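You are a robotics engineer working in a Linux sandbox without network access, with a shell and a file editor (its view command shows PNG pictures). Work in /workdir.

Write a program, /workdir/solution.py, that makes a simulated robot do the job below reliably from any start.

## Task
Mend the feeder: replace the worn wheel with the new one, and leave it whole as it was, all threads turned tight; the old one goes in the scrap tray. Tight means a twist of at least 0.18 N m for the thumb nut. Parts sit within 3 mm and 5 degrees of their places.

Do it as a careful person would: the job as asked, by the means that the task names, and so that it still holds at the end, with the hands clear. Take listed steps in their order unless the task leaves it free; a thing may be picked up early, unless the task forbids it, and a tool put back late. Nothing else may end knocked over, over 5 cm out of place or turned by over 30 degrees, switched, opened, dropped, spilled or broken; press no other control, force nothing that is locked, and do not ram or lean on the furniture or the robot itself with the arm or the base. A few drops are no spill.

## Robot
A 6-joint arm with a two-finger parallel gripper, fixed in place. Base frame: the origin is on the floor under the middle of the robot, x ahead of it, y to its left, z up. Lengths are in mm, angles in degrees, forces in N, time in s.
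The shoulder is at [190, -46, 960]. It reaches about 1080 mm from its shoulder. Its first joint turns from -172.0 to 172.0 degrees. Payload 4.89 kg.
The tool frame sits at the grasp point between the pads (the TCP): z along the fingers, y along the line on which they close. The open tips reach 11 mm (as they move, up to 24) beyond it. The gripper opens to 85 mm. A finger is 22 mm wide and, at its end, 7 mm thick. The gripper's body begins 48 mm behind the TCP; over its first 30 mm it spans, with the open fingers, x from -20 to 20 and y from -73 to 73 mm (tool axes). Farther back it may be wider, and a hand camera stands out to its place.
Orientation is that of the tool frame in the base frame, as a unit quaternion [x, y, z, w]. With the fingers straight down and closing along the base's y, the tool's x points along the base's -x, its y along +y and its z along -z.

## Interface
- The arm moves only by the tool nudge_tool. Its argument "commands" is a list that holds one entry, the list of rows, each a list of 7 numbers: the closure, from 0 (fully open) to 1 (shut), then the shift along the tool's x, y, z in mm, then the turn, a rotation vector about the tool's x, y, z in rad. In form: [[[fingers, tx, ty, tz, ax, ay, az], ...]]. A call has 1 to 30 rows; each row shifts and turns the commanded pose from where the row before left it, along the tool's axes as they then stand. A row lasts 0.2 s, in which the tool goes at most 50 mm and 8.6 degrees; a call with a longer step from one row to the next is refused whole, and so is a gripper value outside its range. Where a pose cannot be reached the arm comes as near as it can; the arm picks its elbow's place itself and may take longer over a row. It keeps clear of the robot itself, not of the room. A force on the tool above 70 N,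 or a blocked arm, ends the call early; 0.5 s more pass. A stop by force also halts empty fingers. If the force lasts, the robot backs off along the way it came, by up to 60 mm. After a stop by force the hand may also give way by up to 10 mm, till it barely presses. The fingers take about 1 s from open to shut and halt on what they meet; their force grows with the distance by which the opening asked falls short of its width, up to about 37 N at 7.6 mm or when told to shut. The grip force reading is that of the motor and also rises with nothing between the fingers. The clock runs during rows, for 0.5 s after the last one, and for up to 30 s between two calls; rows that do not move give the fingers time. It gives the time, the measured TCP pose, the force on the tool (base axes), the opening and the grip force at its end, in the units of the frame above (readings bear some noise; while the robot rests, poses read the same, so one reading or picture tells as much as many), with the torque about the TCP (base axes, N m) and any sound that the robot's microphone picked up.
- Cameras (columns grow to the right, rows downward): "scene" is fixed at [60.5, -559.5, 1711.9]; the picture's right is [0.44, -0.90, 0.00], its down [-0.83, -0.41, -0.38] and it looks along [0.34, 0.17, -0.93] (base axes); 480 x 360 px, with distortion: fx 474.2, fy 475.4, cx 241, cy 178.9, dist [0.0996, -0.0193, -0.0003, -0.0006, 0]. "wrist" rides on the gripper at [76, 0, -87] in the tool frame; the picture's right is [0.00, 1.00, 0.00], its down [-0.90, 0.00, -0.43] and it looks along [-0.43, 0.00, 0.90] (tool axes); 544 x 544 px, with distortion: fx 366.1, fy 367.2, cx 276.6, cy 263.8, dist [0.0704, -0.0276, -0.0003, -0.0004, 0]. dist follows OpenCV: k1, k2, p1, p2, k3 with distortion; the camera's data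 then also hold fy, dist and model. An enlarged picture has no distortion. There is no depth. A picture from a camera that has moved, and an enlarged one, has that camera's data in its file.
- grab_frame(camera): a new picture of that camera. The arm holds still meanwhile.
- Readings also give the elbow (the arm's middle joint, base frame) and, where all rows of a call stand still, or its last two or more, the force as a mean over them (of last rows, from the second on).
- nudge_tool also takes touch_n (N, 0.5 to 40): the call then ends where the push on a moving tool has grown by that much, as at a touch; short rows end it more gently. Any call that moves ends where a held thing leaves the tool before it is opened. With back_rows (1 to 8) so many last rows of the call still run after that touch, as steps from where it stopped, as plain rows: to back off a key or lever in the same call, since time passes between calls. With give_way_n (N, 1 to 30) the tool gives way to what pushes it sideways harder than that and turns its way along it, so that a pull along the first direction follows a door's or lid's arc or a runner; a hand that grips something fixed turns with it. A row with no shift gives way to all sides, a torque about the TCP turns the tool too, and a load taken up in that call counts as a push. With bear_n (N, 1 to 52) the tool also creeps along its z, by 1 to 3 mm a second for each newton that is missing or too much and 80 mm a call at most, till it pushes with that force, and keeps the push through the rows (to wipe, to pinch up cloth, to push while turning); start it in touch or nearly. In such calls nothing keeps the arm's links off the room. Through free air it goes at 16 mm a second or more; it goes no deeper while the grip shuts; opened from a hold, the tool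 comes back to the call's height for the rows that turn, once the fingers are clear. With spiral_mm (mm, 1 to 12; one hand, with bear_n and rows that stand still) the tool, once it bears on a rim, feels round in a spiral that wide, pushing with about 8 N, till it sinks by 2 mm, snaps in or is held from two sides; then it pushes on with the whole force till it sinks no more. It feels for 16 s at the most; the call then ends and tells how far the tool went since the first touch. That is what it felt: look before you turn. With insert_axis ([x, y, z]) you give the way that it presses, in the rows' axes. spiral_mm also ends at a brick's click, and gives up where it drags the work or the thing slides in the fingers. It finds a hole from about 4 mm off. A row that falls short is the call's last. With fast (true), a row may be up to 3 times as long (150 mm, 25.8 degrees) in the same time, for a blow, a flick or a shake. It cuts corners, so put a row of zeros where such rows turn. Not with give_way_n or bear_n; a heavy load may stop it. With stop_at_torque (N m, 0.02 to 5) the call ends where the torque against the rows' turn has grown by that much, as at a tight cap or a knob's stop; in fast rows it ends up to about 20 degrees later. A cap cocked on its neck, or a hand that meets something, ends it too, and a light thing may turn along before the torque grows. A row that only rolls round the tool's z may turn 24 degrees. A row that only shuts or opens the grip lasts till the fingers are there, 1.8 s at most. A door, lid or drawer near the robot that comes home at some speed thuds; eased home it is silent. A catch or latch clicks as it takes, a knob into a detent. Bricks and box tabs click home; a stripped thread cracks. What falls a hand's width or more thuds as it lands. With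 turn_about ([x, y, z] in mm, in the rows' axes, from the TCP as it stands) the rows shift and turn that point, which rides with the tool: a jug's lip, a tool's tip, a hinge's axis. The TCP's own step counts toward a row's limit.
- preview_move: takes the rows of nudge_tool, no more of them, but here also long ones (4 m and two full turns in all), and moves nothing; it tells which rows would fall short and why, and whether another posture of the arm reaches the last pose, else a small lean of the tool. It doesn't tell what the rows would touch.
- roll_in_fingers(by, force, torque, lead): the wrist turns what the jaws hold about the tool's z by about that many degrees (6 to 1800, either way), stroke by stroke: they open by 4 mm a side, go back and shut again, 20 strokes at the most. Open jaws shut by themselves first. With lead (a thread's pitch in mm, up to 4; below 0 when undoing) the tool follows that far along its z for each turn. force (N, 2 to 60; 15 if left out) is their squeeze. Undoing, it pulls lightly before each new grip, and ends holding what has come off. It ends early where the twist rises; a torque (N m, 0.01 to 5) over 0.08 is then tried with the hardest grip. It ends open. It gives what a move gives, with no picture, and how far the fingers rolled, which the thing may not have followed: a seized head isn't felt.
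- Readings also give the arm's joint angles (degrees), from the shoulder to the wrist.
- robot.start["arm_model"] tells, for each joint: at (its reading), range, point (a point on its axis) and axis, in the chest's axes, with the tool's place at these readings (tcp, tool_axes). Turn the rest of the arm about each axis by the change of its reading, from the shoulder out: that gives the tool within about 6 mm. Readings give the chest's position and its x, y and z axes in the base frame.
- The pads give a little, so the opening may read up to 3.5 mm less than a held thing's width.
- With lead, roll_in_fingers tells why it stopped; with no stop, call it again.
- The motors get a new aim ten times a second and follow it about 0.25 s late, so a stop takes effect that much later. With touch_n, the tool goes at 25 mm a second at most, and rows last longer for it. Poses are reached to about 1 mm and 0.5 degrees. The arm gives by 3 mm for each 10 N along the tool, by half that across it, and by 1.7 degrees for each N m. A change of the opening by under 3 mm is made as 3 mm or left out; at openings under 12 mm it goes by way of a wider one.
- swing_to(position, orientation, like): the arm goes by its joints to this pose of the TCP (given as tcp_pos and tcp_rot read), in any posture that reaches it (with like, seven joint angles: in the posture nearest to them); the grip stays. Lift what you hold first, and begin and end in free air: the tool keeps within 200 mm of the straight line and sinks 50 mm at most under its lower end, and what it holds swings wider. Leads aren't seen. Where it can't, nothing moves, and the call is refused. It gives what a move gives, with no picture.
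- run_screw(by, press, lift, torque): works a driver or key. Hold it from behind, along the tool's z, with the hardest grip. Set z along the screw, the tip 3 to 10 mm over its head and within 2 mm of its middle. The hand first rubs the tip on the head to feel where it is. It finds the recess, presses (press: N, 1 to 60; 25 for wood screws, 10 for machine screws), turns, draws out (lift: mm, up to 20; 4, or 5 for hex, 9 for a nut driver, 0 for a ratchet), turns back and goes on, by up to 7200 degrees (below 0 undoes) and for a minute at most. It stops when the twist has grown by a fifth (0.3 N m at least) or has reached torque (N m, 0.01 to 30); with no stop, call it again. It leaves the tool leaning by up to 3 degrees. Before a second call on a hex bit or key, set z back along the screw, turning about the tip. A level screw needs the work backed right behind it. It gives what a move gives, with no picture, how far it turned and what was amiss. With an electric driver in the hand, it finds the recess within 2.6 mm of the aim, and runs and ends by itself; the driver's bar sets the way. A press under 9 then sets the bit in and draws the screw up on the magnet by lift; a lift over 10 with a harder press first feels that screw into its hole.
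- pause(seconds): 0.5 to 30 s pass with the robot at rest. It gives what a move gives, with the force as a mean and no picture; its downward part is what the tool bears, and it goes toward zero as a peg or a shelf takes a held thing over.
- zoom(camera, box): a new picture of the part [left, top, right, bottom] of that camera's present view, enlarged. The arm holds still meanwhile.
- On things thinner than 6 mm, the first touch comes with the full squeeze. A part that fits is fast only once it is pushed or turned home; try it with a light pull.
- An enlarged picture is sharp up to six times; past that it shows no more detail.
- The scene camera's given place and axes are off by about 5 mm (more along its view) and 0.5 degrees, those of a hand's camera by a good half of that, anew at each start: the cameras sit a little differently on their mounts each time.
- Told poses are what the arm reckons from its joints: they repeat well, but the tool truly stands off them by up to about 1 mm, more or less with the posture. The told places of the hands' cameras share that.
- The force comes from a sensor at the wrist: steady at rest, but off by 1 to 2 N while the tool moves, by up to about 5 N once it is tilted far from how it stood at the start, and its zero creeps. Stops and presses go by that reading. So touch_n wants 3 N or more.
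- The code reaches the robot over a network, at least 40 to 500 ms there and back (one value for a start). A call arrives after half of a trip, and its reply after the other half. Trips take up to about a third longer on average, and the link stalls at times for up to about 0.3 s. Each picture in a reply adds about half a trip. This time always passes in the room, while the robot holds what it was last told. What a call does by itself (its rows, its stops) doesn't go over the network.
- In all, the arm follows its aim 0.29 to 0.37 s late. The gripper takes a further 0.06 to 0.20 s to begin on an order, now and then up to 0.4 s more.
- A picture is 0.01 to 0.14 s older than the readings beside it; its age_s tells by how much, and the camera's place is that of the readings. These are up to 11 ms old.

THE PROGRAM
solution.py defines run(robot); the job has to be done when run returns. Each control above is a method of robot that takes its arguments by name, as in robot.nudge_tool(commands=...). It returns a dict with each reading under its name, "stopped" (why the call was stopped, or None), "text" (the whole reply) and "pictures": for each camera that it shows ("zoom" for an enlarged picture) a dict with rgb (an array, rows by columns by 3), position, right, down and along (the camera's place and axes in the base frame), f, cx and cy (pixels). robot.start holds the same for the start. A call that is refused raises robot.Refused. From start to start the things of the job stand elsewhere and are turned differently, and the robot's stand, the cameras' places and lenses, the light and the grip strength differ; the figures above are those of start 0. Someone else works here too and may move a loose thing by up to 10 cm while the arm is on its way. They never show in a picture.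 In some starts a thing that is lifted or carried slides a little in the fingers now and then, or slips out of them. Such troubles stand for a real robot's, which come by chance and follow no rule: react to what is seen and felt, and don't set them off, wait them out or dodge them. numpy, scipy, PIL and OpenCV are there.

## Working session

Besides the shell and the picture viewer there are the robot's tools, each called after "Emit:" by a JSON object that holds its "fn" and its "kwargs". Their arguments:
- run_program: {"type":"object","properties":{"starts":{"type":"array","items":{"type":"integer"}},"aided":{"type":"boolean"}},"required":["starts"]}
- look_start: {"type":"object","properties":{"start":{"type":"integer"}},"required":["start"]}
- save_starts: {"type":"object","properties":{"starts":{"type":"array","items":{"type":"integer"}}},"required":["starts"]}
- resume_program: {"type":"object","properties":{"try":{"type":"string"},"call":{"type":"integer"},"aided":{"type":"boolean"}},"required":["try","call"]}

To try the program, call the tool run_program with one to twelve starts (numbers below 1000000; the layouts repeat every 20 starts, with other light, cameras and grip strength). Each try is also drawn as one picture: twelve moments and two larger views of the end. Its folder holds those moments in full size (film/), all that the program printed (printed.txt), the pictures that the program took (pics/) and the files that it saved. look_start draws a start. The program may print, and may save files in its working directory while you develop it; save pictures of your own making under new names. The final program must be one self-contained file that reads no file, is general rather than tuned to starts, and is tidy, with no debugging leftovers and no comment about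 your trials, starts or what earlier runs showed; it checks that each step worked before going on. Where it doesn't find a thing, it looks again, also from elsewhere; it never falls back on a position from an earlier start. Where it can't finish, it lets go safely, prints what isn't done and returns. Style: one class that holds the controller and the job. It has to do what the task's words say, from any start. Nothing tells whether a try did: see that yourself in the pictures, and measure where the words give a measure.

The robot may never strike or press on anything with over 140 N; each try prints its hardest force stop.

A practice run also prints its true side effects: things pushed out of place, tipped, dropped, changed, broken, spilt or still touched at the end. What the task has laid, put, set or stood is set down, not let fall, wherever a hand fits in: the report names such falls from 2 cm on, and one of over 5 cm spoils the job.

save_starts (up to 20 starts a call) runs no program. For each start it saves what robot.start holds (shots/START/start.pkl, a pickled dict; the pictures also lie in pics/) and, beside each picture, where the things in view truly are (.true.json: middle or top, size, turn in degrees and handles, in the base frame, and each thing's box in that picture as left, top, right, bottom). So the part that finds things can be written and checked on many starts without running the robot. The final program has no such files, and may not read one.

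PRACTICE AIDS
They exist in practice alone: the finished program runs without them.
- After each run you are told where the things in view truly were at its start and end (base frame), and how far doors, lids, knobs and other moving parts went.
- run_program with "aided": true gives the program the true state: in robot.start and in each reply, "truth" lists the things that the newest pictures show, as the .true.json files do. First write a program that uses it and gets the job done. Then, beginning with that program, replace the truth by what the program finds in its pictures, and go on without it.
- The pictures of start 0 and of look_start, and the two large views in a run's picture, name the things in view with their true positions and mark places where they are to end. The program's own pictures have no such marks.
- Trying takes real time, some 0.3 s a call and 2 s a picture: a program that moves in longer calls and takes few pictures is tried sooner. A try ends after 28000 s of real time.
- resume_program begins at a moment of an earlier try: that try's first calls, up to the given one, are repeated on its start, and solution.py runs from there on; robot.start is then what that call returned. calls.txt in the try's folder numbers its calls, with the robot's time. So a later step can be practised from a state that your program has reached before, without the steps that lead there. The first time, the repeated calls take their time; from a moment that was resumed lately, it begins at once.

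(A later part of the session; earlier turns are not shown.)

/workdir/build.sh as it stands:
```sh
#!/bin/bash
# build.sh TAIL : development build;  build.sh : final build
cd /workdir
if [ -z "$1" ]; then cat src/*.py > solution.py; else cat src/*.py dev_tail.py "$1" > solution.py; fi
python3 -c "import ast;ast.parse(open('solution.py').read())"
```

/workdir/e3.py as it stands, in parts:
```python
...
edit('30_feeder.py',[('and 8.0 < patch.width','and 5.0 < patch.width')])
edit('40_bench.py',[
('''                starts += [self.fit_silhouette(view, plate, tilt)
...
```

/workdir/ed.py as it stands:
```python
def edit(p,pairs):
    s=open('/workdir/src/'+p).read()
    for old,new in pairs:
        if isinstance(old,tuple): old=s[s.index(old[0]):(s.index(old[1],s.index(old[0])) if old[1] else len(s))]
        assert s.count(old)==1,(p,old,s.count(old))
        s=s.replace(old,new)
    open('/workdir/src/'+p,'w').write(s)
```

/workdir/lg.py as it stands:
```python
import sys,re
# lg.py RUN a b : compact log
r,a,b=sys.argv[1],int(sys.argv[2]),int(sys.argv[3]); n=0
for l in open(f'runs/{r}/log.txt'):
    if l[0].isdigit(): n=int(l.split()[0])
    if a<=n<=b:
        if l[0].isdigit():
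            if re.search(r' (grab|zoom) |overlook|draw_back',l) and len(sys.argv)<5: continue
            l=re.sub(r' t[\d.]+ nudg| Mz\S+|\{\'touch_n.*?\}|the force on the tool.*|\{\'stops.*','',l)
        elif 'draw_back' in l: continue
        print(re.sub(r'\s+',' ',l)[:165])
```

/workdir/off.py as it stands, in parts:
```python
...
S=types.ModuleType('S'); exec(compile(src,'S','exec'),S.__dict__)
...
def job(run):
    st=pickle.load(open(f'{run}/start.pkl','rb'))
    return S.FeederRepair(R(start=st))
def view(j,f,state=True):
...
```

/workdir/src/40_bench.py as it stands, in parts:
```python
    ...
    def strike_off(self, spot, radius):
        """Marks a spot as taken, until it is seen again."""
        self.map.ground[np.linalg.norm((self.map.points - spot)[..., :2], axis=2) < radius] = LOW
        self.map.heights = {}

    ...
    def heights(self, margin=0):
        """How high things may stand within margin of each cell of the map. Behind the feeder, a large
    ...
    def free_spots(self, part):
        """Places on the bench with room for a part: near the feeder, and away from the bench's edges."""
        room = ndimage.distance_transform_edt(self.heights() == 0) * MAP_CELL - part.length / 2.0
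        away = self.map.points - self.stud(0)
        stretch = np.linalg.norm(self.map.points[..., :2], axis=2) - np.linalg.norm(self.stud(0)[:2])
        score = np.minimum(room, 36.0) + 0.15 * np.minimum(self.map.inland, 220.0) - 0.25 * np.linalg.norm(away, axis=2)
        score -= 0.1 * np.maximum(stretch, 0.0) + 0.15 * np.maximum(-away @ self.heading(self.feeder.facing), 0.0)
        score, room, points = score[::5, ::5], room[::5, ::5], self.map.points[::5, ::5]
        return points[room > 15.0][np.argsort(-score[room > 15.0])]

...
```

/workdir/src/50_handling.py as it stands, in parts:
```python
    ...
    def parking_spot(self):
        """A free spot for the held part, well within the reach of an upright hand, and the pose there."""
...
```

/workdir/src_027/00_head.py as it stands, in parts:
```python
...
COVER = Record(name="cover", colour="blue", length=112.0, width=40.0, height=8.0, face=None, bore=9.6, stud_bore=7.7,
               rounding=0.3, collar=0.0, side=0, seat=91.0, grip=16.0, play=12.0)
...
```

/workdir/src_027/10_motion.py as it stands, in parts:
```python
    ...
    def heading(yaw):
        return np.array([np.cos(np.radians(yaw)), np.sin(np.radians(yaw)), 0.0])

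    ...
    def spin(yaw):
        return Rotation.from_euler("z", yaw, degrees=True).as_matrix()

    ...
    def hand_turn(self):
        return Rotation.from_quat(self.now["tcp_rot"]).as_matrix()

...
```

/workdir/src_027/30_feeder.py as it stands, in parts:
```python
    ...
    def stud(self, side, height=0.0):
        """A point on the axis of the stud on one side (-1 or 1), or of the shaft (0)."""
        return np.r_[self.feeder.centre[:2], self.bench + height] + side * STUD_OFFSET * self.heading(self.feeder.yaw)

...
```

```bash
cd /workdir && cat src/50_handling.py; cat t49.py; cat off.py
```

```text
    # ------------------------------------------------------------------ taking and putting

    def reach_down(self, place, short=3.0):
        """Brings the open fingers down around a part. They may stop so much short, on what lies beside it."""
        self.centre_on(place, within=0.8)
        if not self.move(place, step=4.0, touch_n=5.0):
            if self.hand_place()[2] > place[2] + short:
                raise InterruptedError("the fingers met something on their way down")
            self.move(self.hand_place() + 1.5 * UP)
            return
        for _ in range(2):
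            if np.linalg.norm(place - self.hand_place()) > 1.1 and not self.now["stopped"]:
                self.move(place, step=2.0, touch_n=5.0)

    def squeeze(self, part, width, firmly=True):
        self.open_to(0.0 if firmly else width - 3.5)
        if not -5.0 < self.now["opening"] - width < 2.0 or self.now["finger_force"] < 5.0:
            raise InterruptedError(f"the fingers did not close on the {part.name}")

    def note_hold(self, part, centre, **details):
        """Notes how a part sits in the fingers. offset: where its centre is in the tool frame; lean, pose, rise:
        at what lean of the hand it is to be set down, how it will then rest and how high that centre will be;
        flip: by how much its yaw differs from the hand's; settled: whether all that is known for sure."""
        offset = self.hand_turn().T @ (centre - self.hand_place()) * [1.0, 0.0, 1.0]
        usual = dict(lean=self.hand_angles()[1], pose=UPRIGHT, rise=part.height, flip=0.0, settled=True)
        self.held, self.hold = part, Record(offset=offset, width=self.now["opening"], **{**usual, **details})

    def check_hold(self):
        """Looks how the held part sits in the fingers now. Gives how far it has slid, or None where
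        it is not made out."""
        part, hold, outline = self.held, self.hold, self.outline(self.held)
        middle = self.hand_place() + self.hand_turn() @ (hold.offset + 3.0 * UP)
        view = self.look_closely(middle, 8.0 + 0.6 * part.length)
        top, best = view.tcp + view.tool @ hold.offset, None
        starts = self.likely_places(view, [(outline, self.hand_angles()[0])], top, 10.0)[:2]
        for start, tilt in [(top, 0.0)] + [(start[0], tilt) for tilt in (0.0, -12.0, 12.0) for start in starts]:
            def pose(changes):
                return start + view.tool @ changes[:3], view.tool @ self.attitude(0.0, hold.lean + tilt + changes[3]).T

            fit = self.fit_outline(view, outline, pose, [3.0, 0.7, 3.0, 8.0])
            if fit.share > (best.share + 0.05 if best else 0.55):
                best, lean = fit, hold.lean + tilt + fit.changes[3]
            if best and best.share > 0.8:
                break
        if best is None:
            return None
        slid = np.linalg.norm(best.centre - top) + 0.3 * abs(lean - hold.lean)
        hold.offset, hold.lean, hold.settled = view.tool.T @ (best.centre - view.tcp), lean, True
        return slid

    @staticmethod
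    def top_over(found):
        """How far a found part's top, not counting a collar, lies over its centre."""
        return 0.0 if found.pose in (UPRIGHT, ON_EDGE) else found.rise

    def grips(self, part, found, turns, width, lean, aside, along=0.0):
        """The stances for taking a loose part across a width, with the hand turned against it by one of turns.
        The fingers take it so far along its length from its middle, and that far aside of their own middle.
        Their tips stay clear of the ground; spare tells how far short they may stop and still hold the part."""
        corner = (11.0 - aside * np.sign(lean)) * np.sin(np.radians(abs(lean)))
        depth = min(4.0 if self.top_over(found) else TIP_REACH - part.grip,
                    (found.rise - 1.6 - corner) / np.cos(np.radians(lean)))
        across_curve = found.pose in (LYING, ASKEW) and width == part.width
        spare = depth + (0.2 * found.rise if across_curve else self.top_over(found) - 4.0)
        offset, axis = np.array([aside, 0.0, self.tip_reach(width) - depth]), self.heading(found.yaw)
        centre = found.centre + (width != part.width) * part.collar / 2.0 * axis
        point = centre + along * (axis - axis @ found.normal / found.normal[2] * UP)
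        stances = self.stances(point, offset, lean, found.yaw + np.array(turns), width + 11.0)
        for stance in stances:
            ahead, sideways, _ = np.degrees(np.arcsin(np.clip(found.normal @ self.spin(stance.yaw), -1.0, 1.0)))
            stance.width, stance.centre, stance.spare, stance.level_lean = width, centre, spare, lean + ahead
            liked = found.yaw if found.pose in (LYING, ASKEW) or part is COVER else self.feeder.facing
            stance.cost = (stance.crowding + 0.2 * abs(stance.level_lean) + 0.2 * abs(sideways)
                           + 0.01 * abs(stance.yaw - self.unwound(centre, liked))
                           + 6.0 * bool(lean or along or abs(aside) > 3.0) + 0.1 * abs(aside + along)
                           + 3.0 * max(-spare, 0.0))
        return stances

    def best_stance(self, part, found):
        """The pose from which to take a loose part: upright and at its middle, where reach and room allow.
        The new wheel is taken a little off its middle, which will keep the fingers off the filament."""
        is_round = found.pose in (UPRIGHT, INVERTED) and part is not COVER
        ways = [(np.arange(0.0, 360.0, 15.0) if is_round else (0.0, 180.0),
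                 part.height if found.pose == ON_EDGE else part.width)]
        ways += [((90.0, 270.0), part.height)] * (found.pose == LYING)
        poses = [(lean, aside) for aside in (-1.5 if part is NEW_WHEEL else 0.0, -6.0, 6.0)
                 for lean in (0.0, 10.0, 18.0, 26.0, 35.0, 42.0, -15.0, -35.0)]
        poses += [(0.0, 0.0, along) for along in (-20.0, 20.0, -36.0, 36.0, -48.0, 48.0) if part is COVER]
        choices = []
        for pose in poses:
            choices += [stance for way in ways for stance in self.grips(part, found, *way, *pose)]
            if any(stance.cost < 6.0 for stance in choices):
                break
        if not choices:
            raise RuntimeError(f"the {part.name} is out of reach")
        return min(choices, key=lambda stance: stance.cost)

    def turning_stance(self, part, found):
        """A pose from which leaning the hand right over turns a part a quarter turn toward upright, or None."""
        stances = []
        if found.pose == INVERTED:
            stances = self.grips(part, found, np.arange(0.0, 360.0, 15.0), part.width, TURNING_LEAN, 5.5)
        elif found.pose == LYING:
            turns, aside = ((0.0,), -2.0) if part in NUTS else ((0.0, 180.0), 0.0)
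            stances = self.grips(part, found, turns, part.width, TURNING_LEAN, aside)
        roomy = [stance for stance in stances if stance.crowding < 5.0]
        return min(roomy, key=lambda stance: stance.cost, default=None)

    def draw_out(self, part, found):
        """Draws a part that is hemmed in toward the open, with the shut finger tips on its top."""
        top = found.centre + (self.top_over(found) + part.collar * (found.pose == INVERTED)) * UP
        burden, rim = ndimage.gaussian_filter(np.minimum(self.heights(), 80.0), 6.0), self.solid_around(part, found)
        yaws = found.yaw + np.arange(0.0, 360.0, 180.0 if found.pose == LYING else 20.0)
        way = min(((0.4 * part.width + 18.0) * self.heading(yaw) for yaw in yaws),
                  key=lambda way: sum(burden[self.cells(rim + share * way)].sum() for share in (0.3, 0.6, 1.0)))
        stances = [stance for lean, aside in ((0.0, 0.0), (0.0, -8.0), (15.0, -8.0))
                   for stance in self.stances(top, [aside, 0.0, TIP_REACH], lean, np.arange(0.0, 360.0, 30.0), 0.0)]
        if stances:
            stance = min(stances, key=lambda stance: stance.crowding + 0.1 * stance.lean)
            self.failed_stances.append(stance)
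            self.open_to(0.0)
            self.travel(stance.place + 25.0 * UP, stance.yaw, stance.lean)
            if not self.move(stance.place - 4.0 * UP, step=3.0, touch_n=3.0):
                self.move(self.hand_place() + way, step=1.5, bear_n=4.0)
            self.move_to_height(self.hand_place()[2] + 15.0, step=5.0)

    def grasp(self, part, found, stance):
        """Takes hold of a loose part that has just been found, and lifts it a little. A part that the
        fingers do not get around is drawn out instead."""
        hemmed_in = (stance.crowding > 30.0, False, found.pose != LYING)[self.missed_grips % 3]
        self.missed_grips += 1
        if hemmed_in and found.centre[2] < self.bench + DECK[2]:
            self.draw_out(part, found)
            raise InterruptedError(f"the {part.name} had to be drawn into the open")
        self.failed_stances.append(stance)
        self.open_to(stance.width + 11.0)
        self.travel(stance.place + 30.0 * UP, stance.yaw, stance.lean)
        near = None
        if found.pose == UPRIGHT:
            view = self.look_closely(found.centre, 8.0 + 0.7 * part.length)
            near = next(self.upright_in(view, part, found.centre, 8.0, 0.4), None)
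        shift = near.centre - found.centre if near else np.zeros(3)
        if np.linalg.norm(shift) > 14.0:
            raise InterruptedError(f"the {part.name} is not where it was seen")
        if near and part is COVER:
            self.move(self.hand_place(), stance.yaw + (near.yaw - stance.yaw + 90.0) % 180.0 - 90.0)
        self.reach_down(stance.place + shift, max(3.0, stance.spare))
        self.squeeze(part, stance.width)
        self.failed_stances.pop()
        self.missed_grips = 0
        self.note_hold(part, stance.centre + shift, pose=LYING if found.pose == ASKEW else found.pose, rise=found.rise,
                       lean=stance.level_lean, flip=90.0 * (round((found.yaw - stance.yaw) / 90.0) % 4),
                       settled=near is not None and near.normal[2] > 0.995)
        self.move_to_height(self.hand_place()[2] + 22.0, step=8.0)

    def stand_up(self, part):
        """Finds a loose part and sees to it that it stands upright. A part that has no room to be turned
        is first moved to a spot that has."""
        for _ in range(6):
            found = self.find(part)
            self.chart(found.view, [self.solid_around(part, found)])
            if found.pose == UPRIGHT:
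                return found
            stance = self.turning_stance(part, found)
            self.grasp(part, found, stance or self.best_stance(part, found))
            if stance:
                self.hold.lean, self.hold.flip = TURNED_LEAN, 0.0
                self.hold.pose, self.hold.rise = ((LYING, part.face / 2.0) if found.pose == INVERTED
                                                  else (UPRIGHT, (part.height + part.collar) / 2.0))
            elif found.pose in (LYING, INVERTED):
                self.strike_off(found.centre, 6.0)
            self.park()
        raise InterruptedError(f"the {part.name} is still {found.pose}")

    def pick_up(self, part):
        found = self.stand_up(part)
        self.grasp(part, found, self.best_stance(part, found))
        self.check_hold()

    def yaw_at_seat(self, part):
        """The hand's yaw for a part in the feeder: the cover is taken across its width, and the fingers
        fit beside the wheel only along the feeder."""
        return self.unwound(self.stud(0), self.feeder.facing - (90.0 if part is COVER else 0.0))

    def set_fitted(self, part, fitted):
        self.fitted = [other for other in self.fitted if other is not part] + [part] * fitted
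        self.map.heights = {}

    def take_off(self, part):
        """Takes a part off its stud or off the shaft."""
        top = self.stud(part.side, part.seat + part.height)
        if part in NUTS:
            self.unscrew(part)
        else:
            self.open_to(part.width + part.play)
            self.travel(top + (part.grip + 32.0) * UP, self.yaw_at_seat(part))
            self.reach_down(top + part.grip * UP)
            self.squeeze(part, part.width)
            self.note_hold(part, top)
        self.set_fitted(part, False)
        if not self.move_to_height(self.bench + STUD_TOP + part.height + part.grip + 8.0, step=4.0, touch_n=40.0):
            self.move_to_height(top[2] + part.grip, step=2.0, touch_n=20.0)
            self.open_to(part.width + part.play)
            self.set_fitted(part, True)
            raise InterruptedError(f"the {part.name} sticks")
        self.check_hold()
        self.chart(self.look())

    def fetch(self, part):
        """Gets a part into the hand, from wherever it is."""
        if self.held and not (self.held is part and self.hold.settled):
            self.park()
        if not self.held:
            (self.take_off if part in self.fitted else self.pick_up)(part)

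    def stance_over(self, spot):
        """The best pose for setting the held part down on a spot, or None. A ring that will not be upright
        needs room to be turned from there."""
        part, hold = self.held, self.hold
        tips = self.box((-11.0, 11.0), [0.0], [self.tip_reach(hold.width)]) - hold.offset
        centre = spot + max(hold.rise, *-tips @ self.attitude(0.0, hold.lean)[2]) * UP
        if part is COVER:
            yaws = self.yaw_at_seat(part) + np.array([-30.0, 0.0, 30.0, 60.0, 90.0])
        else:
            yaws = self.bearing(spot) + np.arange(-150.0, 151.0, 45.0 if hold.settled else 20.0)
        stances = sorted(self.stances(centre, hold.offset, hold.lean, yaws, hold.width + 11.0),
                         key=lambda stance: stance.crowding + 0.01 * abs(stance.yaw - self.hand_angles()[0]))
        if stances and hold.pose in (LYING, INVERTED):
            for stance in stances if hold.pose == LYING else stances[:1]:
                finds = (Record(pose=hold.pose, centre=centre, rise=hold.rise, yaw=yaw, normal=UP)
                         for yaw in stance.yaw + hold.flip + np.array([0.0, -5.0, 5.0]))
                if stance.crowding < 5.0 and all(self.turning_stance(part, found) for found in finds):
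                    return stance
            stances[0].crowding += 20.0
        return stances[0] if stances else None

    def set_down(self, stance):
        """Lowers the held part until it stands, and lets go; the cover is tipped off its edge. A spot where
        a part does not come to stand is struck off the map."""
        part = self.held
        if self.hand_place()[2] > stance.place[2] + 30.0:
            self.move_to_height(stance.place[2] + 24.0, step=12.0)
        touched = not self.move_to_height(stance.place[2] - 12.0, step=1.8, touch_n=4.0)
        if not touched or self.hand_place()[2] > stance.place[2] + (7.0 if self.hold.settled else 14.0):
            self.failed_stances.append(stance)
            self.strike_off(stance.point, 0.4 * part.length)
            self.move_to_height(stance.place[2] + 30.0, step=8.0)
            raise InterruptedError(f"the {part.name} did not come to stand where it should")
        self.last_seen[part.name] = Record(centre=self.hand_place() + self.hand_turn() @ self.hold.offset,
                                           yaw=stance.yaw + self.hold.flip)
        self.open_to(self.hold.width + 11.0)
        if self.hold.pose == ON_EDGE:
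            self.move(self.hand_place() + 26.0 * self.aim[:, 1], step=2.0, touch_n=8.0)
        self.move_to_height(self.hand_place()[2] + 25.0, step=8.0)

    def parking_spot(self):
        """A free spot for the held part, well within the reach of an upright hand, and the pose there."""
        choices = []
        for spot in self.free_spots(self.held)[:600:3]:
            farther = spot + 20.0 * (UP + self.heading(self.bearing(spot)))
            stance = self.posture(farther, self.bearing(spot)) is not None and self.stance_over(spot)
            choices += [(spot, stance)] if stance else []
            if stance and stance.crowding < 5.0 + 0.5 * len(choices):
                break
        if not choices:
            raise RuntimeError(f"no free spot was found for the {self.held.name}")
        return min(choices, key=lambda choice: choice[1].crowding)

    def park(self):
        """Stands the held part on a free spot of the bench."""
        part = self.held
        for _ in range(4):
            spot, stance = self.parking_spot()
            self.travel(stance.place + 24.0 * UP, stance.yaw, stance.lean)
            plan = self.plan_view(self.look(), spot, part.length / 2.0 + 4.0, 1.0)
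            if not (self.colour_mask(plan.rgb, "red") & plan.seen).sum() > 150:
                self.set_down(stance)
                self.overlook(spot, CLOSE_HEIGHT)
                return
            self.overlook(spot, CLOSE_HEIGHT)
        raise InterruptedError(f"the spots chosen for the {part.name} were taken")

    def put_on(self, part):
        """Slips the held part onto its stud or the shaft as far as it goes, and lets go."""
        axis, yaw = self.stud(part.side), self.yaw_at_seat(part)
        if part is COVER and self.posture(self.feeder.centre, self.unwound(axis, yaw - self.hold.flip)) is not None:
            yaw = self.unwound(axis, yaw - self.hold.flip)
        entry = self.bench + (SHAFT_TOP if part.seat < COVER.seat else STUD_TOP)
        home = self.bench + part.seat + (THREAD_LENGTH if part in NUTS else 0.0)
        for count in range(4):
            aside, _, deep = self.hold.offset
            square = self.hold.settled and abs(self.hold.lean) < 6.0
            if not square or abs(aside) > 4.0 or not -2.5 < deep - part.grip < 5.5:
                self.park()
                raise InterruptedError(f"the {part.name} needed a better grip")
            place = np.r_[axis[:2], entry + 6.0 + part.height] - self.attitude(yaw, self.hold.lean) @ self.hold.offset
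            (self.move if count else self.travel)(place, yaw, self.hold.lean)
            if (self.check_hold() or 0.0) < 0.6:
                break
        underside = self.hold.offset - part.height * self.attitude(0.0, self.hold.lean)[2]

        def gap():
            return (self.hand_place() + self.hand_turn() @ underside)[2] - home

        self.centre_on(axis, 0.3, underside)
        for _ in range(4):
            self.move_to_height(self.hand_place()[2] - gap() - 2.5, step=1.5, touch_n=5.0)
            if gap() < 1.5:
                break
            self.send([np.zeros(6)] * 5, bear_n=8.0, spiral_mm=3.0)
        else:
            self.move_to_height(place[2], step=4.0)
            self.park()
            raise InterruptedError(f"the {part.name} did not go on")
        self.last_seen[part.name] = Record(centre=axis, yaw=yaw + self.hold.flip)
        self.open_to(part.width + part.play)
        self.set_fitted(part, True)

    # ------------------------------------------------------------------ the thumb nuts

    def wind_up(self, nut, way):
        """Brings the open fingers around a nut, with the wrist wound back for a full stroke: way is 1
        to tighten, -1 to undo and 0 for the middle of the wrist's range."""
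        rise = np.clip(self.turns_undone[nut.name] * THREAD_PITCH, 0.0, THREAD_LENGTH)
        place = self.stud(nut.side, nut.seat + nut.height + rise + nut.grip)
        joints = self.posture(place, self.feeder.facing)
        if joints is None:
            raise RuntimeError(f"the {nut.name} is out of reach")
        yaw = joints[0] + way * STROKE_ROWS * ROLL_PER_ROW / 2.0
        self.open_to(nut.width + nut.play)
        if np.linalg.norm(place - self.hand_place()) > 8.0:
            self.travel(place + 20.0 * UP, self.hand_angles()[0])
        if abs(self.hand_angles()[1]) > 0.7:
            self.move(self.hand_place(), lean=0.0)
        back = self.hand_angles()[0] - yaw
        rows = int(abs(back) / ROLL_PER_ROW) + 1
        self.roll(back / rows, rows)
        self.reach_down(place)

    def unscrew(self, nut):
        """Turns a nut until a light pull lifts it off its thread, and keeps hold of it."""
        for _ in range(12):
            self.wind_up(nut, -1)
            self.squeeze(nut, nut.width)
            self.roll(-ROLL_PER_ROW, STROKE_ROWS)
            self.turns_undone[nut.name] += STROKE_ROWS * ROLL_PER_ROW / 360.0
            if self.turns_undone[nut.name] * THREAD_PITCH > THREAD_LENGTH - 0.5:
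                top = self.stud(nut.side, nut.seat + nut.height + THREAD_LENGTH)
                lifted = self.hand_place()[2] + 8.0
                if self.move_to_height(lifted, step=0.7, touch_n=7.0):
                    self.turns_undone[nut.name] = THREAD_LENGTH / THREAD_PITCH
                    self.note_hold(nut, top + 8.0 * UP)
                    return
        raise InterruptedError(f"the {nut.name} did not come off")

    def run_down(self, nut):
        """Turns a nut down its thread in a light grip until it meets the cover. If it binds early, it
        is backed off and started again."""
        for _ in range(14):
            self.wind_up(nut, 1)
            self.squeeze(nut, nut.width, firmly=False)
            self.move_to_height(self.hand_place()[2] - 1.0)
            start = self.hand_angles()[0]
            bound = not self.roll(ROLL_PER_ROW, STROKE_ROWS, stop_at_torque=0.1)
            turned = start - self.hand_angles()[0]
            self.turns_undone[nut.name] -= turned / 360.0
            if bound and self.turns_undone[nut.name] < 1.5:
                return
            if bound:
                self.roll(-turned / STROKE_ROWS, STROKE_ROWS)
                self.turns_undone[nut.name] += turned / 360.0
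        raise InterruptedError(f"the {nut.name} did not run down")

    def tighten(self, nut):
        """Draws a nut up, then turns it on by small steps until the wrist reads a twist well over
        what counts as tight. Gives that twist."""
        if self.turns_undone[nut.name] > 0.0:
            self.run_down(nut)
        self.wind_up(nut, 0)
        self.now = self.robot.roll_in_fingers(by=720.0, force=20.0, torque=DRAW_UP, lead=THREAD_PITCH)
        self.aim = self.hand_turn()
        self.turns_undone[nut.name] = 0.0
        self.wind_up(nut, 0)
        idle = []
        for _ in range(4):
            self.rest(1)
            idle.append(self.now["moment"][2])
        self.squeeze(nut, nut.width)
        for _ in range(30):
            self.roll(1.2)
            twist = self.now["moment"][2] - np.mean(idle)
            if twist > TIGHT + 0.07:
                self.open_to(nut.width + nut.play)
                return twist
        raise InterruptedError(f"the {nut.name} did not come tight")
from off import *
import re
ims=[]
for r in sorted(glob.glob('runs/02[89]_*'),key=lambda r:int(r.split('start')[1])%20):
    k=int(r.split('start')[1])
    if r[5:8]=='029' and k in (308,328,331) or r.endswith('028_start311'): continue
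    fs=sorted(glob.glob(r+'/v*.pkl'),key=lambda f:int(f.split('/v')[-1][:-4]))
    for f in fs:
        l=pickle.load(open(f,'rb'))
        if 'spacer bush' in l['state']['last'] and 'find_tray' in l['tag']: break
    j=job(r); v=view(j,f); im=showmap(j)
    for name,s in j.last_seen.items():
        a,b=j.cells(s.centre); p=(int(b*481/541),int((540-a)*481/541))
        cv2.putText(im,{'left thumb nut':'L','right thumb nut':'R','cover':'C','spacer bush':'B','new wheel':'W'}.get(name,'?'),(p[0]-5,p[1]+5),0,.5,(255,255,255),2)
    im=im[90:390,90:390].copy(); cv2.putText(im,str(k),(3,15),0,.55,(0,255,255),2); ims.append(im)
while len(ims)%5: ims.append(0*ims[0])
cv2.imwrite('m.png',np.vstack([np.hstack(ims[i:i+5]) for i in range(0,len(ims),5)]))
import pickle, glob, sys, numpy as np, cv2, importlib, types
np.set_printoptions(suppress=True, precision=2, linewidth=200)
src=''.join(open(f).read() for f in sorted(glob.glob('/workdir/src/*.py')))
S=types.ModuleType('S'); exec(compile(src,'S','exec'),S.__dict__)
from types import SimpleNamespace as R
def job(run):
    st=pickle.load(open(f'{run}/start.pkl','rb'))
    return S.FeederRepair(R(start=st))
def view(j,f,state=True):
    l=pickle.load(open(f,'rb')); j.now=l
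    n,p=list(l['pictures'].items())[0]
    if state and l.get('state'):
        s=l['state']; j.mount_error=s['mount']; j.bench=s['bench']; j.feeder=None if s['feeder'] is None else R(**s['feeder'])
        if 'tints' in s:
            P={p.name:p for p in (*S.NUTS,S.COVER,S.BUSH,S.WORN_WHEEL,S.NEW_WHEEL)}
            j.bench_tints=s['tints']; j.held=P.get(s['held']); j.hold=s['hold'] and R(**s['hold']); j.fitted=[P[k] for k in s['fitted']]
            j.last_seen={k:R(centre=c,yaw=y) for k,(c,y) in s['last'].items()}
            t=s.get('tray') or s['last'].get('scrap tray'); j.tray=t and R(centre=t[0],yaw=t[1]); j.last_seen.pop('scrap tray',None)
            if s['ground'] is not None:
                N=len(s['ground']); st=(np.arange(N)-N//2)*2.; j.map=R(points=j.stud(0)+np.stack([*np.meshgrid(st,st),np.zeros((N,N))],-1),ground=s['ground'].astype(int),heights={},inland=None)
    v=j.as_view(p,n!='scene')
    if n=='wrist': v.clear-=j.silhouette(v,[v.tcp+so@v.tool.T for so in j.hand_solids()])
    v.tag=l['tag']; v.truth=l.get('truth'); v.file=f
    return v
def draw(j,v,fits,k=3,box=None):
    im=cv2.resize(np.clip(v.rgb[...,::-1],0,255).astype(np.uint8),None,fx=k,fy=k,interpolation=cv2.INTER_CUBIC)
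    for f in fits:
        for p in f.rim_pixels: cv2.circle(im,tuple(int(round(x)) for x in (p+.5)*k-.5),1,(0,255,0),-1)
    if box is not None:
        a,b,c,d=[max(0,int(x*k)) for x in box]; im=im[b:d,a:c]
    return im

def showmap(j,marks=()):
    h=j.heights(); im=cv2.applyColorMap(np.clip(h*255/280+40*(h>0),0,255).astype(np.uint8),cv2.COLORMAP_JET); im[h==0]=(90,90,90)
    for m in marks:
        r,c=j.cells(np.array(m,float)); cv2.circle(im,(int(c),int(r)),6,(255,255,255),1)
    return cv2.resize(im[::-1].copy(),(481,481),interpolation=cv2.INTER_NEAREST)
```

```bash
cd /workdir && cp -r src src_029 && cat ed.py && cat dev_tail.py | head -80 && cat > t50.py <<'EOF'
from off import *
import re,time
from multiprocessing import Pool
def make(w):
    def free_spots(self, part):
        room = S.ndimage.distance_transform_edt(self.heights() == 0) * S.MAP_CELL - part.length / 2.0
        away = self.map.points - self.stud(0)
        stretch = np.linalg.norm(self.map.points[..., :2], axis=2) - np.linalg.norm(self.stud(0)[:2])
        score = np.minimum(room, 36.0) + 0.15 * np.minimum(self.map.inland, 220.0) - 0.25 * np.linalg.norm(away, axis=2)
        score -= 0.1 * np.maximum(stretch, 0.0) + (0.15 if part is S.COVER else w) * np.maximum(-away @ self.heading(self.feeder.facing), 0.0)
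        score, room, points = score[::5, ::5], room[::5, ::5], self.map.points[::5, ::5]
        return points[room > 15.0][np.argsort(-score[room > 15.0])]
    return free_spots
def one(r):
    fs=sorted(glob.glob(r+'/v*.pkl'),key=lambda f:int(f.split('/v')[-1][:-4]))
    out=[]
    first=None
    for f in fs:
        l=pickle.load(open(f,'rb'))
        if l['state']['held']=='left thumb nut' and 'park' in l['tag']: first=f;break
    if first is None: return r,[]
    for w in (0.15,0.3,0.5):
        j=job(r); v=view(j,first); j.aim=j.hand_turn()
        j.free_spots=types.MethodType(make(w),j)
        res=[]
        hold=j.hold
        for part in (*S.NUTS,S.COVER,S.BUSH):
            j.held=part; j.hold=R(offset=np.array([0,0,part.grip]),width=part.width,lean=0.,pose=S.UPRIGHT,rise=part.height,flip=0.,settled=True)
            spot,st=j.parking_spot()
            loc=(spot-j.stud(0))@j.spin(j.feeder.facing)
            res.append((int(loc[0]),int(loc[1]),round(float(st.crowding),1)))
            if part is S.COVER:
                for t in np.linspace(-40,40,5): j.strike_off(spot+t*j.heading(st.yaw),24)
            else: j.strike_off(spot,part.width/2+8)
        out.append((w,res))
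    return r,out
runs=[r for r in sorted(glob.glob('runs/02[89]_*'),key=lambda r:int(r.split('start')[1])%20) if not (r[5:8]=='029' and int(r.split('start')[1]) in (308,328,331) or r.endswith('028_start311'))]
with Pool(4) as p:
    for r,out in p.map(one,runs):
        print(r)
        for o in out: print('   ',o)
EOF
time python3 t50.py
```

```text
def edit(p,pairs):
    s=open('/workdir/src/'+p).read()
    for old,new in pairs:
        if isinstance(old,tuple): old=s[s.index(old[0]):(s.index(old[1],s.index(old[0])) if old[1] else len(s))]
        assert s.count(old)==1,(p,old,s.count(old))
        s=s.replace(old,new)
    open('/workdir/src/'+p,'w').write(s)


import pickle, time, os, traceback, copy
np.set_printoptions(suppress=True, precision=2, linewidth=200)
class Tap:
    """development only: logs calls and saves replies with pictures"""
    def __init__(s, robot):
        s.r=robot; s.start=robot.start; s.Refused=robot.Refused; s.n=0; s.log=open('log.txt','w'); pickle.dump(robot.start,open('start.pkl','wb')); s.last=robot.start
    def note(s,*a): s.log.write('   # '+' '.join(str(x) for x in a).replace('array','').replace('np.float64','').replace('(','').replace(')','')+'\n'); s.log.flush()
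    def __getattr__(s, name):
        def f(**kw):
            import sys
            fr=sys._getframe(1); names=[]
            while fr and len(names)<7:
                if fr.f_code.co_name not in ('send','follow','<genexpr>','move','run','<module>','attempt','<lambda>','wrapped','mend','fetch'): names.append(fr.f_code.co_name)
                if fr.f_code.co_name=='run': break
                fr=fr.f_back
            l=getattr(s.r,name)(**kw); s.n+=1
            if 'time_s' in l: s.last={k:v for k,v in l.items() if k not in ('pictures','truth','heard')}
            ret=l
            if 'time_s' not in l: l={**{k:s.last[k] for k in ('time_s','tcp_pos','tcp_rot','force','moment','opening','finger_force','joint angles')},**{k:v for k,v in l.items() if k in('pictures','truth','stopped','heard')}}
            tag='<'.join(names[:4])
            if l.get('pictures'):
                l2=dict(l); l2['tag']=tag; l2['state']=s.state()
                pickle.dump(l2,open(f'v{s.n:03d}.pkl','wb'))
                cv2.imwrite(f'v{s.n:03d}.jpg',list(l['pictures'].values())[0]['rgb'][...,::-1])
                s.truth=l.get('truth')
            extra={k:v for k,v in l.items() if k not in ('stopped','text','time_s','tcp_pos','tcp_rot','force','moment','opening','finger_force','joint angles','elbow','chest position','chest axes','truth','pictures','mean force') and not k.startswith(('joints allow','stopped','hardest press'))}
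            if any('leant' in k for k in extra): import builtins; builtins.print('   LEANT',s.n,[k for k in extra if 'leant' in k])
            o={k:v for k,v in kw.items() if k not in('commands','camera','box')}
            if not tag.startswith('rest<look'):
                s.log.write(f"{s.n} t{l['time_s']} {name[:4]} {tag} p{l['tcp_pos']} j7={l['joint angles'][6]} F{l['force']} Mz{l['moment'][2]} o{l['opening']}/{l['finger_force']:.0f} {o or ''} {(l['stopped'] or '')[:60]} {extra or ''}\n"); s.log.flush()
            if 'heard' in l: print('   [heard]', l['heard'], s.n, l['time_s'], tag)
            return ret
        return f

def tapped(robot):
    tap=Tap(robot); j=FeederRepair(tap)
    tap.state=lambda: dict(mount=j.mount_error.copy(), bench=j.bench, feeder=None if j.feeder is None else dict(vars(j.feeder)), tints=j.bench_tints,
        held=j.held and j.held.name, hold=j.hold and dict(vars(j.hold)), fitted=[p.name for p in j.fitted], ground=j.map and j.map.ground.astype(np.uint8),
        tray=j.tray and (j.tray.centre,j.tray.yaw), last={k:(v.centre,v.yaw) for k,v in j.last_seen.items()})
    def wrap(name, show):
        g=getattr(j,name)
        def wrapped(*a,**k):
            r=g(*a,**k); tap.note(name,show(r,*a)); return r
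        setattr(j,name,wrapped)
    wrap('measure_feeder',lambda r: (j.feeder.centre,round(j.feeder.yaw,2),j.mount_error[:3],np.degrees(j.mount_error[3:])))
    wrap('note_hold',lambda r,p,*a: (p.name,j.hold.offset,round(j.hold.lean,2)))
    wrap('check_hold',lambda r: (j.held.name,r and round(r,2),j.hold.offset,round(j.hold.lean,2)))
    wrap('inspect',lambda r,p,near,*a: (p.name,near,r and (r.centre-near,r.pose,round(r.yaw),round(np.degrees(np.arccos(min(1,r.normal[2])))))))
    wrap('on_its_seat',lambda r,p,*a: (p.name,r))
    wrap('best_stance',lambda r,p,*a: (p.name,r.place,round(r.yaw),r.lean,round(r.crowding,1)))
    wrap('grasp',lambda r,p,f,s: (p.name,f.pose,s.place,round(s.yaw),s.lean,round(s.crowding,1)))
    wrap('sightings_on_feeder',lambda r,p: (p.name,r))
    wrap('sightings',lambda r,v,p: (p.name,r))
    wrap('draw_out',lambda r,p,f: (p.name,f.pose,f.centre))
    wrap('draw_back',lambda r: '')
    return tap,j
runs/028_start300
    (0.15, [(-49, 120, 0.0), (-89, 10, 0.0), (-10, -179, 0.0), (-90, -59, 0.0)])
    (0.3, [(0, 129, 0.0), (0, -139, 0.0), (-120, -109, 0.0), (-49, 100, 0.0)])
    (0.5, [(0, 129, 0.0), (0, -139, 0.0), (-120, -109, 0.0), (50, 99, 3.6)])
runs/028_start301
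    (0.15, [(59, 110, 0.0), (-10, 139, 0.0), (58, 230, 0.0), (89, 40, 0.0)])
    (0.3, [(59, 110, 0.0), (0, 139, 0.0), (68, 230, 0.0), (89, 40, 0.0)])
    (0.5, [(59, 110, 0.0), (0, 139, 0.0), (68, 230, 0.0), (89, 40, 0.0)])
runs/028_start302
    (0.15, [(60, 109, 0.0), (-49, 120, 0.0), (0, -179, 0.0), (90, 19, 0.0)])
    (0.3, [(60, 109, 0.0), (90, 19, 0.0), (0, -179, 0.0), (-39, 120, 0.0)])
    (0.5, [(60, 109, 0.0), (90, 19, 0.0), (0, -179, 0.0), (-19, 120, 0.0)])
runs/028_start303
    (0.15, [(89, 20, 0.0), (69, 110, 0.0), (80, -149, 0.0), (90, -49, 0.0)])
    (0.3, [(89, 20, 0.0), (69, 110, 0.0), (80, -149, 0.0), (90, -49, 0.0)])
    (0.5, [(89, 20, 0.0), (69, 110, 0.0), (80, -149, 0.0), (90, -49, 0.0)])
runs/028_start304
    (0.15, [(60, 109, 0.0), (89, -20, 0.0), (0, -179, 0.0), (-89, 0, 0.0)])
    (0.3, [(60, 109, 0.0), (89, -20, 0.0), (0, -179, 0.0), (59, -110, 0.0)])
    (0.5, [(60, 109, 0.0), (89, -20, 0.0), (0, -179, 0.0), (59, -110, 0.0)])
runs/028_start305
    (0.15, [(89, 80, 0.0), (-60, 109, 0.0), (-119, -70, 0.0), (89, 10, 0.0)])
    (0.3, [(89, 80, 0.0), (99, 10, 1.6), (-120, 109, 0.0), (30, -129, 0.0)])
    (0.5, [(89, 80, 0.0), (99, 10, 1.6), (-120, 109, 0.0), (30, -129, 0.0)])
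runs/028_start306
    (0.15, [(30, 129, 0.0), (90, 19, 0.0), (0, -179, 0.0), (-39, 130, 0.0)])
    (0.3, [(30, 129, 0.0), (90, 19, 0.0), (0, -179, 0.0), (80, 89, 0.0)])
    (0.5, [(30, 129, 0.0), (90, 19, 0.0), (0, -179, 0.0), (80, 89, 0.0)])
runs/028_start307
    (0.15, [(40, 129, 0.0), (100, 29, 0.0), (110, 229, 0.0), (-89, 0, 0.0)])
    (0.3, [(40, 129, 0.0), (100, 29, 0.0), (110, 229, 0.0), (70, 79, 0.0)])
    (0.5, [(40, 129, 0.0), (100, 29, 0.0), (110, 229, 0.0), (70, 79, 0.0)])
runs/028_start308
    (0.15, [(90, -9, 0.0), (-40, 129, 0.0), (19, 230, 0.0), (-89, 0, 0.0)])
    (0.3, [(90, -9, 0.0), (-20, 129, 0.0), (19, 240, 0.0), (60, -109, 0.0)])
    (0.5, [(90, -9, 0.0), (70, -109, 0.2), (-70, 159, 0.0), (0, -129, 0.0)])
runs/028_start309
    (0.15, [(90, 79, 0.0), (90, 9, 0.0), (-80, -149, 0.0), (40, 109, 0.0)])
    (0.3, [(90, 79, 0.0), (90, 9, 0.0), (-80, -149, 0.0), (40, 109, 0.0)])
    (0.5, [(90, 79, 0.0), (90, 9, 0.0), (-80, -149, 0.0), (40, 109, 0.0)])
runs/028_start310
    (0.15, [(0, 139, 0.0), (-59, 110, 0.0), (-50, -169, 0.0), (90, 19, 0.3)])
    (0.3, [(0, 139, 0.0), (60, 109, 0.0), (-50, -169, 0.0), (90, 19, 0.3)])
    (0.5, [(0, 139, 0.0), (60, 109, 0.0), (-50, -169, 0.0), (90, 19, 0.3)])
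runs/029_start311
    (0.15, [(-90, -9, 0.0), (60, 109, 0.0), (-31, -179, 0.0), (80, 49, 0.0)])
    (0.3, [(60, 109, 0.0), (0, -139, 0.0), (-120, -109, 0.0), (80, 49, 0.0)])
    (0.5, [(60, 109, 0.0), (9, -140, 0.0), (-110, -129, 0.0), (80, 49, 0.0)])
runs/029_start312
    (0.15, [(40, 129, 0.0), (100, 39, 0.0), (-60, -159, 0.0), (-49, 110, 0.0)])
    (0.3, [(40, 129, 0.0), (100, 39, 0.0), (-60, -159, 0.0), (89, -30, 0.0)])
    (0.5, [(40, 129, 0.0), (100, 39, 0.0), (-60, -159, 0.0), (89, -30, 0.0)])
runs/029_start313
    (0.15, [(-89, 0, 0.0), (0, -139, 0.0), (-119, -110, 0.0), (89, 50, 2.1)])
    (0.3, [(0, -139, 0.0), (79, 100, 0.0), (-119, -110, 0.0), (90, -29, 3.0)])
    (0.5, [(0, -139, 0.0), (79, 100, 0.0), (-119, -110, 0.0), (90, -29, 3.0)])
runs/029_start314
    (0.15, [(-59, 110, 0.0), (-60, -109, 0.0), (-120, -209, 0.0), (-89, 50, 0.0)])
    (0.3, [(-49, 120, 0.0), (40, 129, 0.0), (-30, -179, 0.0), (19, -130, 0.0)])
    (0.5, [(40, 129, 0.0), (0, -139, 0.0), (-119, 110, 0.0), (-19, 120, 0.0)])
runs/029_start315
    (0.15, [(60, 109, 0.0), (100, 9, 0.0), (-69, 160, 0.0), (89, -60, 0.0)])
    (0.3, [(60, 109, 0.0), (100, 9, 0.0), (-69, 160, 0.0), (89, -60, 0.0)])
    (0.5, [(60, 109, 0.0), (100, 9, 0.0), (-69, 160, 0.0), (89, -60, 0.0)])
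runs/029_start316
    (0.15, [(9, 140, 0.0), (-50, 109, 0.0), (0, -179, 0.0), (69, 100, 0.0)])
    (0.3, [(9, 140, 0.0), (69, 100, 0.0), (0, -179, 0.0), (90, -19, 0.0)])
    (0.5, [(9, 140, 0.0), (69, 100, 0.0), (0, -179, 0.0), (90, -19, 0.0)])
runs/029_start317
    (0.15, [(-89, 0, 0.0), (0, -139, 0.0), (-120, -109, 0.0), (70, 109, 0.0)])
    (0.3, [(0, -139, 0.0), (70, 109, 0.0), (-120, -109, 0.0), (90, 49, 2.1)])
    (0.5, [(0, -139, 0.0), (70, 109, 0.0), (-120, -109, 0.0), (90, 49, 2.1)])
runs/029_start318
    (0.15, [(59, 110, 0.0), (90, -9, 0.0), (108, 210, 0.0), (-10, 129, 0.0)])
    (0.3, [(59, 110, 0.0), (90, -9, 0.0), (108, 210, 0.0), (0, 129, 0.0)])
    (0.5, [(59, 110, 0.0), (90, -9, 0.0), (108, 210, 0.0), (0, 129, 0.0)])
runs/029_start319
    (0.15, [(100, 39, 0.0), (-9, 140, 0.0), (0, -179, 0.0), (89, -30, 0.0)])
    (0.3, [(100, 39, 0.0), (-9, 140, 0.0), (0, -179, 0.0), (89, -30, 0.0)])
    (0.5, [(100, 39, 0.0), (0, 129, 0.0), (0, -179, 0.0), (89, -30, 0.0)])
real	1m4.845s
user	2m3.660s
sys	0m1.555s
```

```bash
cd /workdir && python3 - <<'EOF'
from ed import edit
edit('40_bench.py',[
('''        """Places on the bench with room for a part: near the feeder, and away from the bench's edges."""
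''','''        """Places on the bench with room for a part: near the feeder and, above all for what can roll, away
        from the bench's edges."""
'''),
('''        score -= 0.1 * np.maximum(stretch, 0.0) + 0.15 * np.maximum(-away @ self.heading(self.feeder.facing), 0.0)
''','''        in_front = np.maximum(-away @ self.heading(self.feeder.facing), 0.0)
        score -= 0.1 * np.maximum(stretch, 0.0) + (0.15 if part is COVER else 0.3) * in_front
''')])
EOF
python3 lg.py 029_start318 535 625 | cut -c1-230; cat runs/029_start318/printed.txt | cut -c1-200
```

```text
535 open_to<set_down<park<stand_up p[453.5, 335.6, 762.9] j7=-49.5 F[1.3, 1.9, 0.1] o35.9/0 
536 move_to_height<set_down<park<stand_up p[453.2, 335.1, 787.8] j7=-49.5 F[1.4, 2.3, -0.3] o35.9/0 
 # sightings 'right thumb nut', [[454.34, 321.38, 754.7 ], [504.71, 352.38, 754.7 ], [526.42, 377.06, 758.7 ], [547.14, 146.91, 754.7 ]] 
 # inspect 'right thumb nut', [454.34, 321.38, 754.7 ], [ 1.26, -6.15, -2.8 ], 'on its side', 108, 0 
549 open_to<grasp<stand_up<pick_up p[454.8, 321.5, 929.8] j7=-15.4 F[1.3, 0.2, 0.4] o35.9/0 
550 cross_to<travel<grasp<stand_up p[459.6, 303.6, 905.0] j7=-105.7 F[1.4, 0.4, 0.3] o35.9/0 
551 cross_to<travel<grasp<stand_up p[459.3, 303.0, 796.1] j7=-105.5 F[0.8, 0.0, 0.2] o35.9/0 
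552 reach_down<grasp<stand_up<pick_up p[459.5, 302.7, 766.9] j7=-105.5 F[0.8, 0.3, 0.2] o35.9/0 
553 open_to<squeeze<grasp<stand_up p[459.6, 302.6, 767.1] j7=-106.1 F[0.9, 0.3, 0.8] o25.9/34 
 # note_hold 'right thumb nut', [-2.13, -0. , 20.05], 35.0 
554 move_to_height<grasp<stand_up<pick_up p[459.6, 302.7, 788.6] j7=-106.1 F[1.2, 0.1, -0.7] o25.9/33 
 # grasp 'right thumb nut', 'on its side', [459.49, 303.01, 766.74], 108, 35.0, 0.0 
555 cross_to<travel<park<stand_up p[471.8, 326.4, 840.7] j7=-101.8 F[1.0, 0.5, -0.1] o0.0/27 stopped in row 4: the held thing left the tool; the commande 
 # sightings 'right thumb nut', [[525.53, 378.44, 758.7 ], [383.74, 448.52, 754.7 ], [523.71, 149.07, 754.7 ]] 
 # inspect 'right thumb nut', [525.53, 378.44, 758.7 ], None 
 # inspect 'right thumb nut', [383.74, 448.52, 754.7 ], [-2.57, -1.22, -2.8 ], 'on its side', 0, 0 
 # best_stance 'right thumb nut', [381.18, 447.3 , 771.25], 0, 0.0, 0.0 
571 open_to<grasp<stand_up<pick_up p[383.6, 447.6, 929.8] j7=-14.2 F[1.3, 0.4, 0.1] o36.6/0 
572 cross_to<travel<grasp<stand_up p[381.4, 447.5, 904.6] j7=39.8 F[0.9, 0.1, 0.0] o36.6/0 
573 cross_to<travel<grasp<stand_up p[380.9, 447.1, 800.9] j7=39.6 F[0.7, 0.2, -0.5] o36.6/0 
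574 reach_down<grasp<stand_up<pick_up p[381.6, 447.8, 771.2] j7=39.6 F[1.1, 0.3, -0.6] o36.6/0 
575 open_to<squeeze<grasp<stand_up p[381.6, 447.8, 771.3] j7=39.6 F[0.7, 0.7, -0.2] o25.9/33 
 # note_hold 'right thumb nut', [ 0.43, -0. , 19.4 ], 0.0 
576 move_to_height<grasp<stand_up<pick_up p[381.6, 447.7, 793.8] j7=39.6 F[0.8, 0.2, -1.1] o25.9/32 
 # grasp 'right thumb nut', 'on its side', [381.18, 447.3 , 771.25], 0, 0.0, 0.0 
577 move_to_height<cross_to<travel<park p[381.5, 447.7, 804.1] j7=39.6 F[0.7, 0.4, -1.1] o25.9/33 
578 cross_to<travel<park<stand_up p[500.5, 445.0, 795.5] j7=37.5 F[0.5, 0.4, -1.0] o25.9/32 
581 move_to_height<set_down<park<stand_up p[500.5, 444.9, 771.4] j7=37.6 F[0.8, 0.6, -0.2] o25.9/33 stopped in row 17: 
582 open_to<set_down<park<stand_up p[500.5, 444.9, 771.4] j7=37.5 F[1.0, 0.5, -0.2] o36.6/0 
583 move_to_height<set_down<park<stand_up p[500.4, 444.8, 796.3] j7=37.6 F[0.8, 0.5, -0.8] o36.6/0 
 # sightings 'right thumb nut', [[505.96, 355.91, 754.7 ], [526.54, 328.84, 758.7 ], [503.31, 445.83, 754.7 ]] 
 # inspect 'right thumb nut', [505.96, 355.91, 754.7 ], None 
 # inspect 'right thumb nut', [526.54, 328.84, 758.7 ], None 
 # inspect 'right thumb nut', [503.31, 445.83, 754.7 ], [-3.59, -0.97, -2.8 ], 'on its side', -5, 0 
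606 open_to<grasp<stand_up<pick_up p[503.1, 446.1, 929.3] j7=-12.4 F[0.6, 0.0, -0.6] o36.6/0 
607 cross_to<travel<grasp<stand_up p[487.3, 445.7, 905.0] j7=42.9 F[0.8, -0.4, -0.5] o36.6/0 
608 cross_to<travel<grasp<stand_up p[487.0, 445.8, 796.5] j7=42.9 F[0.5, -0.6, -0.3] o36.6/0 
609 reach_down<grasp<stand_up<pick_up p[486.5, 446.1, 767.4] j7=43.0 F[1.3, -0.1, -0.3] o36.6/0 
610 open_to<squeeze<grasp<stand_up p[486.5, 446.1, 767.4] j7=43.0 F[1.2, -0.3, -0.1] o25.9/33 
 # note_hold 'right thumb nut', [-2. , -0. , 20.31], 35.0 
611 move_to_height<grasp<stand_up<pick_up p[486.8, 445.9, 788.3] j7=43.0 F[0.9, -0.1, -1.1] o25.9/33 
 # grasp 'right thumb nut', 'on its side', [486.94, 446.02, 766.74], -5, 35.0, 0.0 
612 move_to_height<cross_to<travel<park p[486.5, 446.2, 791.5] j7=43.0 F[1.2, 0.0, -0.9] o25.9/32 
613 cross_to<travel<park<stand_up p[499.9, 447.6, 797.3] j7=-4.6 F[0.9, 0.0, -0.9] o0.0/26 stopped in row 8: the held thing left the tool; the commande 
 # sightings 'right thumb nut', [[519.94, 454.52, 754.7 ], [505.7 , 355.52, 754.7 ]] 
 # inspect 'right thumb nut', [519.94, 454.52, 754.7 ], [0.05, 0.52, 0. ], 'upright', 0, 0 
 # best_stance 'right thumb nut', [520. , 455.04, 766.05], 60, 0.0, 0.0 
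624 open_to<grasp<pick_up<refit p[519.3, 454.2, 929.6] j7=-12.1 F[0.3, 0.4, -0.5] o36.6/0 
625 cross_to<travel<grasp<pick_up p[520.3, 454.7, 904.9] j7=-27.3 F[0.3, 0.4, -0.3] o36.6/0 
The left thumb nut is drawn up with 0.26 N m.
   [heard] thud 437 776.2 cross_to<travel<put_on<refit
Trying again: the right thumb nut slipped out of the fingers.
Trying again: the right thumb nut slipped out of the fingers.
Trying again: the right thumb nut slipped out of the fingers.
Trying again: the right thumb nut slipped out of the fingers.
The right thumb nut is drawn up with 0.29 N m.
The feeder is mended.
```

```bash
cd /workdir && awk 'length>120' src/*.py; ./build.sh && wc -l solution.py && grep -n -i "truth\|pickle\|open(\|debug\|trial\|start [0-9]" solution.py; python3 -m pyflakes solution.py 2>&1 | head; tail -5 solution.py
```

```text
1666 solution.py
563:            def misses(trial):
564:                return self.edge_misses(view, pixels, outline, *pose(trial)) * clear / blur
566:            changes = least_squares(lambda trial: np.r_[misses(trial), trial / slack], changes,
752:        changes = least_squares(lambda trial: np.r_[misses(trial) / 0.2, trial / slack],
python3.13: No module named pyflakes
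            print(f"The hand could not be cleared: {trouble}.")


def run(robot):
    FeederRepair(robot).mend()
```

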